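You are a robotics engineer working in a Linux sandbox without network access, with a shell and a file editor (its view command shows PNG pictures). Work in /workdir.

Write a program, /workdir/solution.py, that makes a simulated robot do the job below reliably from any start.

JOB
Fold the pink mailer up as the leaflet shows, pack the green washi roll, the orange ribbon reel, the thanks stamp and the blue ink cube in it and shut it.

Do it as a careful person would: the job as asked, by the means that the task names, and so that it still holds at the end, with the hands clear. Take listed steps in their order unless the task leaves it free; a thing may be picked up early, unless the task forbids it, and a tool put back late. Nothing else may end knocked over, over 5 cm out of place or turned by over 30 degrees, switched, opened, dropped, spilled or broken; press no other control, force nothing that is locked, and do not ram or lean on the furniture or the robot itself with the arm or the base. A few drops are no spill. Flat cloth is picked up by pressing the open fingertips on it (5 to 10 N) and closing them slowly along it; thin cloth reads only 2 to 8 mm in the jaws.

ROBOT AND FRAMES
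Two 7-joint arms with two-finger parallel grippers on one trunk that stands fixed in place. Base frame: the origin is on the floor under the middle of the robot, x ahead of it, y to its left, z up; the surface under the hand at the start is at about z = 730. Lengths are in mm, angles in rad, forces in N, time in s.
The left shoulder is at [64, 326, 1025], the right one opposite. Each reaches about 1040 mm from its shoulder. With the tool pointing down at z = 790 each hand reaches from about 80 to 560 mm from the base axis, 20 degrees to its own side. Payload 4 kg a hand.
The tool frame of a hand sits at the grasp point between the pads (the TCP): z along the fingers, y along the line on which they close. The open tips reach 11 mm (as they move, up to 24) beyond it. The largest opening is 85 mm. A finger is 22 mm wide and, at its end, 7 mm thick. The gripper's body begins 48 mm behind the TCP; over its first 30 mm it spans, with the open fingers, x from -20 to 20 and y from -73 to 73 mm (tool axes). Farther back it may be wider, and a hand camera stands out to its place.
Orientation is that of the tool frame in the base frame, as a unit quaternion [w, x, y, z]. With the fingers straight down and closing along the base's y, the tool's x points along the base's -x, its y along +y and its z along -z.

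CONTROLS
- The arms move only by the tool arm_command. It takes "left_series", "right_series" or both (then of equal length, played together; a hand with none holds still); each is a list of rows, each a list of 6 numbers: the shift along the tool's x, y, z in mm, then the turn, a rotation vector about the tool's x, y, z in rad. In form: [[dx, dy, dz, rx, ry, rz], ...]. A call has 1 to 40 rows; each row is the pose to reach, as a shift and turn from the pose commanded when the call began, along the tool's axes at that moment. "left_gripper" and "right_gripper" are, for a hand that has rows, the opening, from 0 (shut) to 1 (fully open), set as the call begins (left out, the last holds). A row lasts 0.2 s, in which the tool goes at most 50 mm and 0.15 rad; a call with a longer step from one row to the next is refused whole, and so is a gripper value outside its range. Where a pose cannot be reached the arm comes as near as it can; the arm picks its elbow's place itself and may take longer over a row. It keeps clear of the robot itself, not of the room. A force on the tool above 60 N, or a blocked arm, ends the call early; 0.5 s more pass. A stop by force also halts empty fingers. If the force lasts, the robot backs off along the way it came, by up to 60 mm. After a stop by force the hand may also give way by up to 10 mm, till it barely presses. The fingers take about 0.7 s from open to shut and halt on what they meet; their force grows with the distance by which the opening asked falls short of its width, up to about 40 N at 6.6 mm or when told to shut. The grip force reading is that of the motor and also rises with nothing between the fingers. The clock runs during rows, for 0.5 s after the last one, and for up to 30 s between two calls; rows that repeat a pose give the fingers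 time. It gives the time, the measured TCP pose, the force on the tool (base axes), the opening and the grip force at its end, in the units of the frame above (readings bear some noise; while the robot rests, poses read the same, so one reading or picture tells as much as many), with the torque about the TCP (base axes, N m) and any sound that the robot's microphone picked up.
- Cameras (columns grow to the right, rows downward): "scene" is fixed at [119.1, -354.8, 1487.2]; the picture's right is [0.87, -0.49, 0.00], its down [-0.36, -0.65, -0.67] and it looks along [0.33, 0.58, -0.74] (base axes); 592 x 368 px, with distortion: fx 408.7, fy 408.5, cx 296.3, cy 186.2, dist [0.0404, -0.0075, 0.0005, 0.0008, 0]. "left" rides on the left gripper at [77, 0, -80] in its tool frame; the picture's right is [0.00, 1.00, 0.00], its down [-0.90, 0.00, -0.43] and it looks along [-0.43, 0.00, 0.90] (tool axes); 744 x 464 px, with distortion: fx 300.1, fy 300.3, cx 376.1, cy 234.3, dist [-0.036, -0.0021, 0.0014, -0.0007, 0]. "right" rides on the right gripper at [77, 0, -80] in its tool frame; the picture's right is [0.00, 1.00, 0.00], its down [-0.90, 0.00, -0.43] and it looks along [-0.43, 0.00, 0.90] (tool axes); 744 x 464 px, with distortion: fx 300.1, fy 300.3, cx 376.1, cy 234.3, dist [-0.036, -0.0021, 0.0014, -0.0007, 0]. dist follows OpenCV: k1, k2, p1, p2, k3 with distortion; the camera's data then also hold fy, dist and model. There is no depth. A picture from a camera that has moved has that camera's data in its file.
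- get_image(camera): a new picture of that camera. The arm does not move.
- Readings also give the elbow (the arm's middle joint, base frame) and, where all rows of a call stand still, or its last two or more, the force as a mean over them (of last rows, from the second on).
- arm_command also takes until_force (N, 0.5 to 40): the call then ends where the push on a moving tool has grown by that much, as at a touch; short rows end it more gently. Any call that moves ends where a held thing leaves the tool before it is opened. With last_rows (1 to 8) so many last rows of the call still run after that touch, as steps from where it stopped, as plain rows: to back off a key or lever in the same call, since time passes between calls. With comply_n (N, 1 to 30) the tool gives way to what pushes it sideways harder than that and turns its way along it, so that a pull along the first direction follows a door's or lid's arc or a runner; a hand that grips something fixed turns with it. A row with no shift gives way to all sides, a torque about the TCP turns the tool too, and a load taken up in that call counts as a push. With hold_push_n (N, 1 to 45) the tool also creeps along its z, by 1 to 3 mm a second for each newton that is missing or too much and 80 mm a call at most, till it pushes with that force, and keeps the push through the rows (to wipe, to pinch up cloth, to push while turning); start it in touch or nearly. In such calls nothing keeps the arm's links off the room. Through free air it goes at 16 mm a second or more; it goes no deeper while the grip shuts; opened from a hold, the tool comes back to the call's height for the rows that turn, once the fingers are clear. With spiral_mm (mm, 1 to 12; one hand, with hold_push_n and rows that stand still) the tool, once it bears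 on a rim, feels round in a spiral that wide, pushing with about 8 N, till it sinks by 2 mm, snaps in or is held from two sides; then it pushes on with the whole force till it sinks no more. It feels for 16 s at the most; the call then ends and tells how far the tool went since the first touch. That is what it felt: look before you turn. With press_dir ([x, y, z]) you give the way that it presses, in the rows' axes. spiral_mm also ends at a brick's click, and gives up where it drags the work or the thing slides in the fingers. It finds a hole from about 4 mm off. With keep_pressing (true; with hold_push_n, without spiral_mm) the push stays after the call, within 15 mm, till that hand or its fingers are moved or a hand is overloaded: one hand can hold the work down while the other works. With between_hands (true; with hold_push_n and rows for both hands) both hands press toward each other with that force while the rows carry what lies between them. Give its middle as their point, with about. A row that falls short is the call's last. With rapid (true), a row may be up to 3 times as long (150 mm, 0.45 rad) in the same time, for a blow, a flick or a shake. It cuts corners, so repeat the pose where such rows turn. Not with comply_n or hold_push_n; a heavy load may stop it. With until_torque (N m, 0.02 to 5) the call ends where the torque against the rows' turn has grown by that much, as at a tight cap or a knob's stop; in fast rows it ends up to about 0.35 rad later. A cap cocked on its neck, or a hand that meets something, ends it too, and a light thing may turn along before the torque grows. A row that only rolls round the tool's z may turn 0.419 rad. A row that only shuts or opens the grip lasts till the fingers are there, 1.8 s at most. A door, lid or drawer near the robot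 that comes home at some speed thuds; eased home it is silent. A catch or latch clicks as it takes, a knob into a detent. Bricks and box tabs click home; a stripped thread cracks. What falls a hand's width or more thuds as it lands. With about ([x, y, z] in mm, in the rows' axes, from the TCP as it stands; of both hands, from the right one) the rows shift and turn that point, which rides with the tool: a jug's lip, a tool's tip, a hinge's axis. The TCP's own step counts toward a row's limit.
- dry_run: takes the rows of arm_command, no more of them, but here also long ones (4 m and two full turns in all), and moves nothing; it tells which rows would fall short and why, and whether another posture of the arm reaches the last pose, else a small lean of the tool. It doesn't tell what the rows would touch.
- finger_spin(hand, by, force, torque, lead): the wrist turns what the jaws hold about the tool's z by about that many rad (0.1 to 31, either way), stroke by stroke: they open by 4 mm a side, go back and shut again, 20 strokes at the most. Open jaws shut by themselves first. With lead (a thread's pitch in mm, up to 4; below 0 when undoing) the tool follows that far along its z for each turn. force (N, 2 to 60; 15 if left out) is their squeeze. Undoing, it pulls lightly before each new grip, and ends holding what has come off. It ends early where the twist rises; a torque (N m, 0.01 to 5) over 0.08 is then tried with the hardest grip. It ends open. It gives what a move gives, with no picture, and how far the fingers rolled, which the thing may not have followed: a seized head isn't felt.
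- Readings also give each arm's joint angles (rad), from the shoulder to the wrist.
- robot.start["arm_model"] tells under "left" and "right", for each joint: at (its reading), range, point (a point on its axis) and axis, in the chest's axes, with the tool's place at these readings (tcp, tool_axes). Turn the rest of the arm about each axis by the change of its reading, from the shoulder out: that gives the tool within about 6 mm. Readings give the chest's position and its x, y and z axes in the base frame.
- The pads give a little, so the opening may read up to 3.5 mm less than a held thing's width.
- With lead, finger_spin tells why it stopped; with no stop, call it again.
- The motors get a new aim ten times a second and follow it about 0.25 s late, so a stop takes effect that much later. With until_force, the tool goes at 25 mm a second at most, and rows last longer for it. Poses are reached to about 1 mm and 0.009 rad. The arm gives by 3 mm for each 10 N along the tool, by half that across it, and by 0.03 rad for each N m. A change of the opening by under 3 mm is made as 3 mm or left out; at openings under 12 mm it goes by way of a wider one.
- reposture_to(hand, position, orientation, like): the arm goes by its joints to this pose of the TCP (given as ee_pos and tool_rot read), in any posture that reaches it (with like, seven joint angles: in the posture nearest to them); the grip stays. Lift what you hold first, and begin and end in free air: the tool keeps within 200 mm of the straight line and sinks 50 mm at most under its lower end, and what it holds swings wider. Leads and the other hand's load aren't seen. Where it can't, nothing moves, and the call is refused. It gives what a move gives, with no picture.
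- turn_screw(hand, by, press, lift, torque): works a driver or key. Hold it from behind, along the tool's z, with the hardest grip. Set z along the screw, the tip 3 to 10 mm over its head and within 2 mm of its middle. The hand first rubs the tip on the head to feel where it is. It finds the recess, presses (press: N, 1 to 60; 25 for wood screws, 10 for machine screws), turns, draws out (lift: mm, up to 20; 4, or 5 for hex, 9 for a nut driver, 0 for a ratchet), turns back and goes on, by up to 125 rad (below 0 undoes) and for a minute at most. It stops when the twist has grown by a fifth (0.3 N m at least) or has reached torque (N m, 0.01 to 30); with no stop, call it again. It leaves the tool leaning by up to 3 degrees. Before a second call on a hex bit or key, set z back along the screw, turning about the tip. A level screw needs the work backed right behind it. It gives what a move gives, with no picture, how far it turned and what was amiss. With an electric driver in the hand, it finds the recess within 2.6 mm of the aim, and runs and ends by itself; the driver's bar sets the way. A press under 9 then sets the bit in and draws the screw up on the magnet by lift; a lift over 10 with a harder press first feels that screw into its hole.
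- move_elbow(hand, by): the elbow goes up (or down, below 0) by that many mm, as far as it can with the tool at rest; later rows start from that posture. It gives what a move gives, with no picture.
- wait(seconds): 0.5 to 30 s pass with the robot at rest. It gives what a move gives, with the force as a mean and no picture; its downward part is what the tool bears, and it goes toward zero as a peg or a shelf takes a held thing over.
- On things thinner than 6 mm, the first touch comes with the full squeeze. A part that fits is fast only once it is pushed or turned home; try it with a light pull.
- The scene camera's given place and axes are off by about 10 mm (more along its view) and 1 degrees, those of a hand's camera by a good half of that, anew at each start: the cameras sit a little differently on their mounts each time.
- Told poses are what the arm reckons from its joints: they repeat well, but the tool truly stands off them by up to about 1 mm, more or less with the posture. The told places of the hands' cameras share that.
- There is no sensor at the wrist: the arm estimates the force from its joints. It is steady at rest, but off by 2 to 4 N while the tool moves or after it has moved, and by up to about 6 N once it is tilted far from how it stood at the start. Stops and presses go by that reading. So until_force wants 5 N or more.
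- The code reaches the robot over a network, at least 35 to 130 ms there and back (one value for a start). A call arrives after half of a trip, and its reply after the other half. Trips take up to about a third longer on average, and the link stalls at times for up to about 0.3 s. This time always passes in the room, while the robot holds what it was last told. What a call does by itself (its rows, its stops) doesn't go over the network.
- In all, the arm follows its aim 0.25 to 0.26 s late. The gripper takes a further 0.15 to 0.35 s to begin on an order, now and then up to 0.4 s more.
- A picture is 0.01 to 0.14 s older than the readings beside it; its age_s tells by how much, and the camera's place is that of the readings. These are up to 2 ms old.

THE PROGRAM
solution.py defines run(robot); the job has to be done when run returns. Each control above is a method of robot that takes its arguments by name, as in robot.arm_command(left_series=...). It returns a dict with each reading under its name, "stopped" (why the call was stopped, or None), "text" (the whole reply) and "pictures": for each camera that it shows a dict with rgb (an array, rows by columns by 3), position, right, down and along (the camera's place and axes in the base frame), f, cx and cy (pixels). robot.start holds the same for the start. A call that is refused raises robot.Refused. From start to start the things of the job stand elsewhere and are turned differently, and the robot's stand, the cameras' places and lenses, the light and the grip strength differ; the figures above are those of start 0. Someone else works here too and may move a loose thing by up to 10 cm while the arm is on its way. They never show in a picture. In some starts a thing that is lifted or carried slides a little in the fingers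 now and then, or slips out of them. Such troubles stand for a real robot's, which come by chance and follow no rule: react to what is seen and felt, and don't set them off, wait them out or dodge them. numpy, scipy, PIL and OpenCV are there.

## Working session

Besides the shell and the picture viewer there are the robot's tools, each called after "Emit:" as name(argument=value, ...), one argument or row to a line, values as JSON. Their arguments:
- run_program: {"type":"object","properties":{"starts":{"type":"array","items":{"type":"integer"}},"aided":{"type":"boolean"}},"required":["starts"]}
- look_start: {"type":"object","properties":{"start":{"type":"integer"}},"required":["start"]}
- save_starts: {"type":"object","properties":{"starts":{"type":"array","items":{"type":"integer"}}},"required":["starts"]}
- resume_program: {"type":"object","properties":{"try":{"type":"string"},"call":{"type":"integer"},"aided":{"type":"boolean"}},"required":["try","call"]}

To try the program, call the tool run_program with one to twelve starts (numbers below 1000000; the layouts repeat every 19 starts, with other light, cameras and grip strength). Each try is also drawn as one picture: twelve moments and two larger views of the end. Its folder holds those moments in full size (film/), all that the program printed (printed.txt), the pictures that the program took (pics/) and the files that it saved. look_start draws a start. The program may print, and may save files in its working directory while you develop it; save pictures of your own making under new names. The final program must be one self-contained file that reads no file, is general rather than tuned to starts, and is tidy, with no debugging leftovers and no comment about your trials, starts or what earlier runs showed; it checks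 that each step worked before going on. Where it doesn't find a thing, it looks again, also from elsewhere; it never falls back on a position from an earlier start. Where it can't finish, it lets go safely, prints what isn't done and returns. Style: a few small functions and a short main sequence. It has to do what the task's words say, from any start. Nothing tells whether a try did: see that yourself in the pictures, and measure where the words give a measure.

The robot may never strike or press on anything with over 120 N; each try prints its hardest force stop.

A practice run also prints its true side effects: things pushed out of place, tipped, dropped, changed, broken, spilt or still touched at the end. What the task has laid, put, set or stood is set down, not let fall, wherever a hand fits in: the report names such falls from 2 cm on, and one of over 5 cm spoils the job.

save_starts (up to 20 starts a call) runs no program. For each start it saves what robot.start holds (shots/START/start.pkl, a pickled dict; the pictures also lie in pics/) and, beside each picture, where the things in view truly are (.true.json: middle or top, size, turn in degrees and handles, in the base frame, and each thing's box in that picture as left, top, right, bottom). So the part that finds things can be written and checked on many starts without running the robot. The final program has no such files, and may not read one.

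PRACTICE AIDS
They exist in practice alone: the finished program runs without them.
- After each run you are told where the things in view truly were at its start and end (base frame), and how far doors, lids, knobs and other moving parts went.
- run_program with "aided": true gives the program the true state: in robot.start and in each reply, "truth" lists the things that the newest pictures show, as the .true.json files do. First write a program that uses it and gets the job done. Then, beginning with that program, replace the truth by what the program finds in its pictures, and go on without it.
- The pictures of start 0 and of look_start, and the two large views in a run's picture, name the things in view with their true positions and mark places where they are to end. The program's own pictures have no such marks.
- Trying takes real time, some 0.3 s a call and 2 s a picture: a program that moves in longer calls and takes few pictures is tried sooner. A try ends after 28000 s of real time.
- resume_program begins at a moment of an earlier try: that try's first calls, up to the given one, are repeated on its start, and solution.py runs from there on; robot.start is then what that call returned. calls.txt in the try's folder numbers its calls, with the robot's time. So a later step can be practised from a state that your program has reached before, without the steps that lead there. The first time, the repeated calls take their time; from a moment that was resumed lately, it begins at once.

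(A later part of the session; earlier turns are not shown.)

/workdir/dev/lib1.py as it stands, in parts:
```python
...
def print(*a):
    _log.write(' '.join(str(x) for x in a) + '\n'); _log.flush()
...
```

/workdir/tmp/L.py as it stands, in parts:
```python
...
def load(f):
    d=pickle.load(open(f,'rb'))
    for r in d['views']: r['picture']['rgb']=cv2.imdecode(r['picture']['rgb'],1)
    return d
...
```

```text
truly, at the end (base frame, mm): pink mailer left wall top middle [445.0, 301.0, 795.0], turned to 89.4 degrees (shut 90.0, open 0.0); pink mailer left outer wall middle [445.0, 304.0, 763.0], turned to 89.6 degrees (shut 90.0, open 0.0); pink mailer left lid wing middle [445.0, 291.0, 769.0], turned to 93.4 degrees (shut 90.0, open 0.0); pink mailer left inner wall middle [445.0, 297.0, 764.0], turned to 90.0 degrees (shut 90.0, open 0.0); pink mailer right wall top middle [447.0, 110.0, 795.0], turned to 87.8 degrees (shut 90.0, open 0.0); pink mailer lid middle [446.0, 205.0, 792.0], turned to 91.0 degrees (shut 90.0, open 0.0); pink mailer right lid wing middle [447.0, 120.0, 769.0], turned to 93.4 degrees (shut 90.0, open 0.0); pink mailer right outer wall middle [447.0, 107.0, 763.0], turned to 89.6 degrees (shut 90.0, open 0.0); pink mailer right inner wall middle [447.0, 114.0, 764.0], turned to 91.5 degrees (shut 90.0, open 0.0); pink mailer front wall middle [381.0, 205.0, 763.0], turned to 89.3 degrees (shut 90.0, open 0.0); pink mailer tuck flap middle [384.0, 205.0, 762.0], turned to 88.6 degrees (shut 90.0, open 0.0); pink mailer back wall middle [509.0, 206.0, 763.0], turned to 91.1 degrees (shut 90.0, open 0.0); bamboo tray middle [365.0, -170.0, 737.0], turned 93.0 degrees; box leaflet middle [809.0, 229.0, 863.0], turned -89.0 degrees
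truly, parts that move: pink mailer back wall turns from 90 (shut) to 0 (open) degrees: -0 at the start, -0.1 to 91.2 on the way, 91.1 at the end; pink mailer lid turns from 90 (shut) to 0 (open) degrees: -0 at the start, -0.3 to 91.1 on the way, 91 at the end; pink mailer left back ear turns from 90 (shut) to 0 (open) degrees: 0 at the start, -1.4 to 136.4 on the way, 89.6 at the end; pink mailer left lid wing turns from 90 (shut) to 0 (open) degrees: 0 at the start, -0.2 to 172 on the way, 93.4 at the end; pink mailer right back ear turns from 90 (shut) to 0 (open) degrees: 0 at the start, -1.4 to 137 on the way, 89.6 at the end; pink mailer right lid wing turns from 90 (shut) to 0 (open) degrees: 0 at the start, 0 to 172 on the way, 93.4 at the end; pink mailer left outer wall turns from 90 (shut) to 0 (open) degrees: 0 at the start, 0 to 90.5 on the way, 89.6 at the end; pink mailer tuck flap turns from 90 (shut) to 0 (open) degrees: -0 at the start, -0 to 122.7 on the way, 88.6 at the end
The mailer is folded, packed and shut.

start 1019: the program ran to its end; ended at 645 s after 360 calls; force stops 0; side effects: none; picture: runs/075_start1019/film.png
truly, at the start (base frame, mm): pink mailer middle [400.0, 142.0, 731.0], turned -58.0 degrees; green washi roll middle [327.0, -138.0, 743.0], turned 90.0 degrees; pink mailer inside top [403.0, 144.0, 733.0], turned -58.0 degrees; orange ribbon reel middle [426.0, -225.0, 743.0], turned -110.0 degrees; thanks stamp middle [326.0, -224.0, 743.0], turned -84.0 degrees; blue ink cube middle [427.0, -139.0, 743.0], turned -96.0 degrees; pink mailer back wall middle [481.0, 192.0, 731.0], turned to -0.0 degrees (shut 90.0, open 0.0); pink mailer lid middle [561.0, 242.0, 731.0], turned to -0.0 degrees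 (shut 90.0, open 0.0); pink mailer right back ear middle [545.0, 86.0, 731.0], turned to 0.0 degrees (shut 90.0, open 0.0); pink mailer right lid wing middle [620.0, 148.0, 731.0], turned to 0.0 degrees (shut 90.0, open 0.0); pink mailer left back ear middle [415.0, 297.0, 731.0], turned to 0.0 degrees (shut 90.0, open 0.0); pink mailer left lid wing middle [504.0, 336.0, 731.0], turned to 0.0 degrees (shut 90.0, open 0.0); pink mailer tuck flap middle [638.0, 289.0, 731.0], turned to -0.0 degrees (shut 90.0, open 0.0); teal t-shirt middle [588.0, -399.0, 763.0], its own corners (two of the hem, then the upper outer ends) [[509.0, -347.0, 732.0], [684.0, -326.0, 735.0], [655.0, -395.0, 731.0], [567.0, -403.0, 731.0]], the middle of its top edge [652.0, -416.0, 732.0], 18% lying open; pink mailer right outer wall middle [468.0, 32.0, 731.0], turned to 0.0 degrees (shut 90.0, open 0.0); bamboo tray middle [377.0, -182.0, 737.0], turned -90.0 degrees
truly, at the end (base frame, mm): pink mailer left wall top middle [454.0, 297.0, 795.0], turned to 89.1 degrees (shut 90.0, open 0.0); pink mailer left outer wall middle [454.0, 301.0, 763.0], turned to 89.6 degrees (shut 90.0, open 0.0); pink mailer left lid wing middle [454.0, 288.0, 769.0], turned to 92.3 degrees (shut 90.0, open 0.0); pink mailer left inner wall middle [454.0, 293.0, 764.0], turned to 90.3 degrees (shut 90.0, open 0.0); pink mailer right wall top middle [456.0, 107.0, 795.0], turned to 88.3 degrees (shut 90.0, open 0.0); pink mailer lid middle [455.0, 202.0, 792.0], turned to 91.0 degrees (shut 90.0, open 0.0); pink mailer right outer wall middle [456.0, 104.0, 763.0], turned to 89.6 degrees (shut 90.0, open 0.0); pink mailer right lid wing middle [456.0, 117.0, 769.0], turned to 95.8 degrees (shut 90.0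, open 0.0); pink mailer right inner wall middle [456.0, 111.0, 764.0], turned to 91.0 degrees (shut 90.0, open 0.0); pink mailer front wall middle [391.0, 201.0, 763.0], turned to 89.3 degrees (shut 90.0, open 0.0); pink mailer tuck flap middle [394.0, 201.0, 762.0], turned to 88.5 degrees (shut 90.0, open 0.0); pink mailer back wall middle [518.0, 203.0, 763.0], turned to 91.1 degrees (shut 90.0, open 0.0); bamboo tray middle [375.0, -189.0, 737.0], turned -92.0 degrees
truly, parts that move: pink mailer back wall turns from 90 (shut) to 0 (open) degrees: -0 at the start, -1 to 135.9 on the way, 91.1 at the end; pink mailer lid turns from 90 (shut) to 0 (open) degrees: -0 at the start, -1.2 to 91.1 on the way, 91 at the end; pink mailer right back ear turns from 90 (shut) to 0 (open) degrees: 0 at the start, -1.4 to 136.1 on the way, 89.6 at the end; pink mailer right lid wing turns from 90 (shut) to 0 (open) degrees: 0 at the start, 0 to 172 on the way, 95.8 at the end; pink mailer left back ear turns from 90 (shut) to 0 (open) degrees: 0 at the start, -1.4 to 136.4 on the way, 89.6 at the end; pink mailer left lid wing turns from 90 (shut) to 0 (open) degrees: 0 at the start, -0.1 to 172 on the way, 92.3 at the end; pink mailer tuck flap turns from 90 (shut) to 0 (open) degrees: -0 at the start, -0 to 114 on the way, 88.5 at the end; pink mailer right outer wall turns from 90 (shut) to 0 (open) degrees: 0 at the start, -0.1 to 90.5 on the way, 89.6 at the end
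The mailer is folded, packed and shut.
```

```bash
cd /workdir; python - <<'EOF'
import glob,json,cv2,numpy as np
ims=[]
for d in sorted(glob.glob('runs/075_*')):
    ins=[];seeks=0;jaw=[]
    for j in sorted(glob.glob(d+'/pics/*_right.json')):
        c=json.load(open(j)); p=np.array(c['position']); a=np.array(c['along'])
        if abs(p[0]-358)<14 and abs(p[1]-190)<14 and abs(p[2]-960)<14: ins.append(j)
        if p[1]<60 and p[2]<870 and ins+[1] and int(j.split('/')[-1][:3])>200: jaw.append((j.split('/')[-1][:3],p.round().tolist()))
    print(d[-4:],len(ins),'looks inside;',len(jaw),'in-jaw looks')
    im=cv2.imread(ins[-1][:-4]+'png')[120:340,230:560].copy(); im=np.uint8(255*(im/255.)**.75); cv2.putText(im,d[-4:],(5,20),0,.6,(0,255,255),2); ims.append(im)
ims+=[ims[0]*0]*2
cv2.imwrite('tmp/v.png',np.vstack([np.hstack(ims[i:i+4]) for i in (0,4,8)]))
EOF
cmp solution.py tmp/final075.py && cmp solution.py runs/075_start1019/solution.py && echo same
```

```text
1010 4 looks inside; 4 in-jaw looks
1011 4 looks inside; 5 in-jaw looks
1012 4 looks inside; 4 in-jaw looks
1013 4 looks inside; 4 in-jaw looks
1014 4 looks inside; 4 in-jaw looks
1015 4 looks inside; 4 in-jaw looks
1016 4 looks inside; 4 in-jaw looks
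1017 4 looks inside; 4 in-jaw looks
1018 4 looks inside; 4 in-jaw looks
1019 4 looks inside; 5 in-jaw looks
same
```

View /workdir/tmp/v.png

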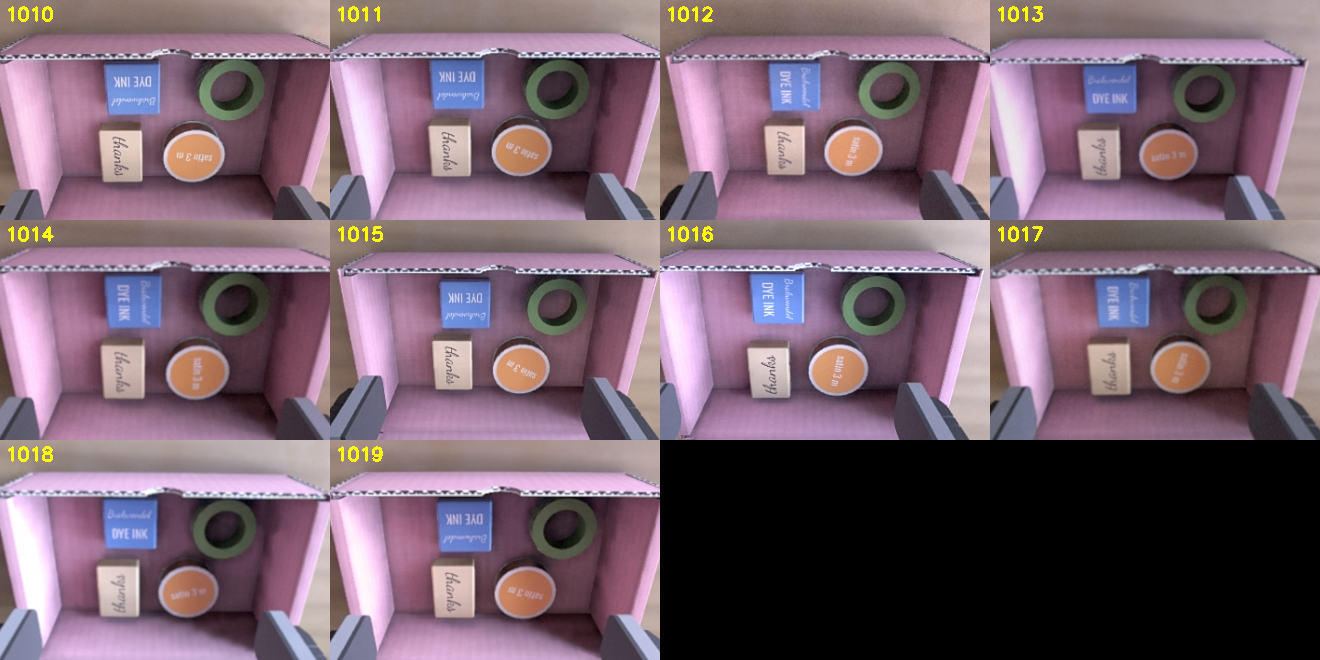

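```bash
cd /workdir && python - <<'EOF'
import glob,json,cv2,numpy as np
rows=[]
for s in ('1011','1019'):
    J=sorted(glob.glob(f'runs/075_start{s}/pics/*_right.json')); P=[np.array(json.load(open(j))['position']) for j in J]
    kind=['I' if np.abs(p-[358,190,960]).max()<14 else 'j' if p[1]<60 and p[2]<870 else '.' for p in P]
    k=''.join(kind); i0=k.index('I')-8; print(s,k[i0:])
    idx=[i for i in range(i0,len(k)) if k[i]=='j']
    i=[a for a,b in zip(idx,idx[1:]) if 'I' not in k[a:b]][0]
    sel=[i-2,i,i+1]
    rows.append(np.hstack([cv2.putText(cv2.resize(cv2.imread(J[n][:-4]+'png'),None,fx=.55,fy=.55),s+' '+J[n].split('/')[-1][:3],(5,20),0,.6,(0,0,255),2) for n in sel]))
    calls=[l.rstrip() for l in open(f'runs/075_start{s}/calls.txt')]
    G=[n for n,l in enumerate(calls) if 'get_image' in l]; A=[p for p in sorted(glob.glob(f'runs/075_start{s}/pics/*.png')) if '/000_' not in p]
    n=G[A.index(J[i][:-4]+'png')]; print('\n'.join(c[:110] for c in calls[n-1:n+7]))
cv2.imwrite('tmp/v.png',np.vstack(rows))
EOF
```

```text
1011 ....j..jI..jI..jI..jI.....
216 397.1 s arm_command
217 397.2 s get_image
218 399.1 s arm_command
219 400.7 s arm_command
220 402.6 s arm_command
221 404.6 s arm_command
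222 404.7 s get_image
223 406.7 s arm_command
1019 .......jI..jI..j..jI..jI.....
264 460.5 s arm_command
265 460.5 s get_image
266 462.7 s arm_command
267 464.5 s arm_command
268 465.6 s arm_command
269 468.7 s arm_command
270 468.8 s get_image
271 472.8 s arm_command
```

View /workdir/tmp/v.png

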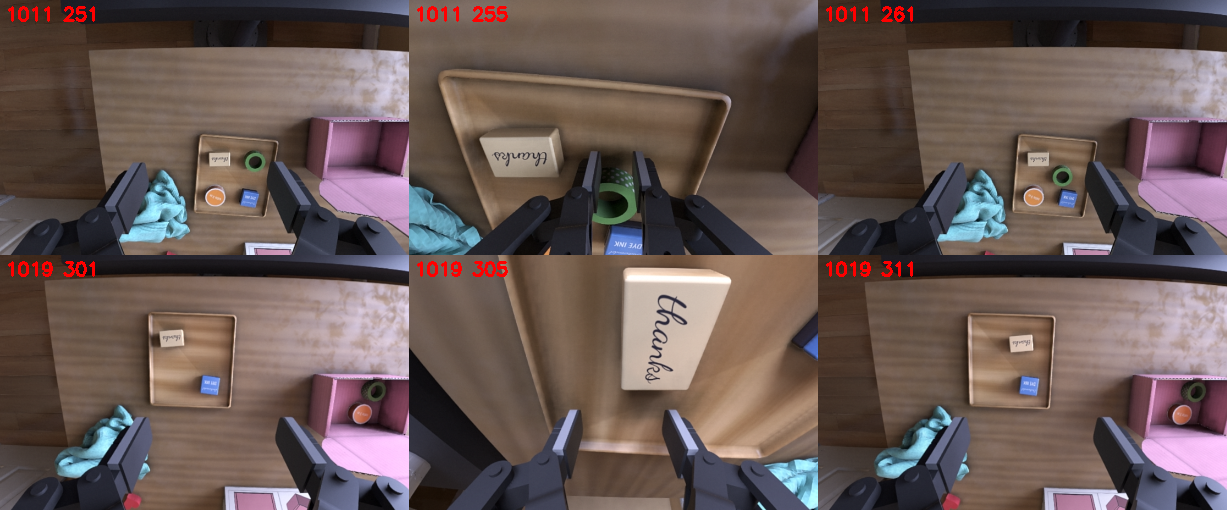

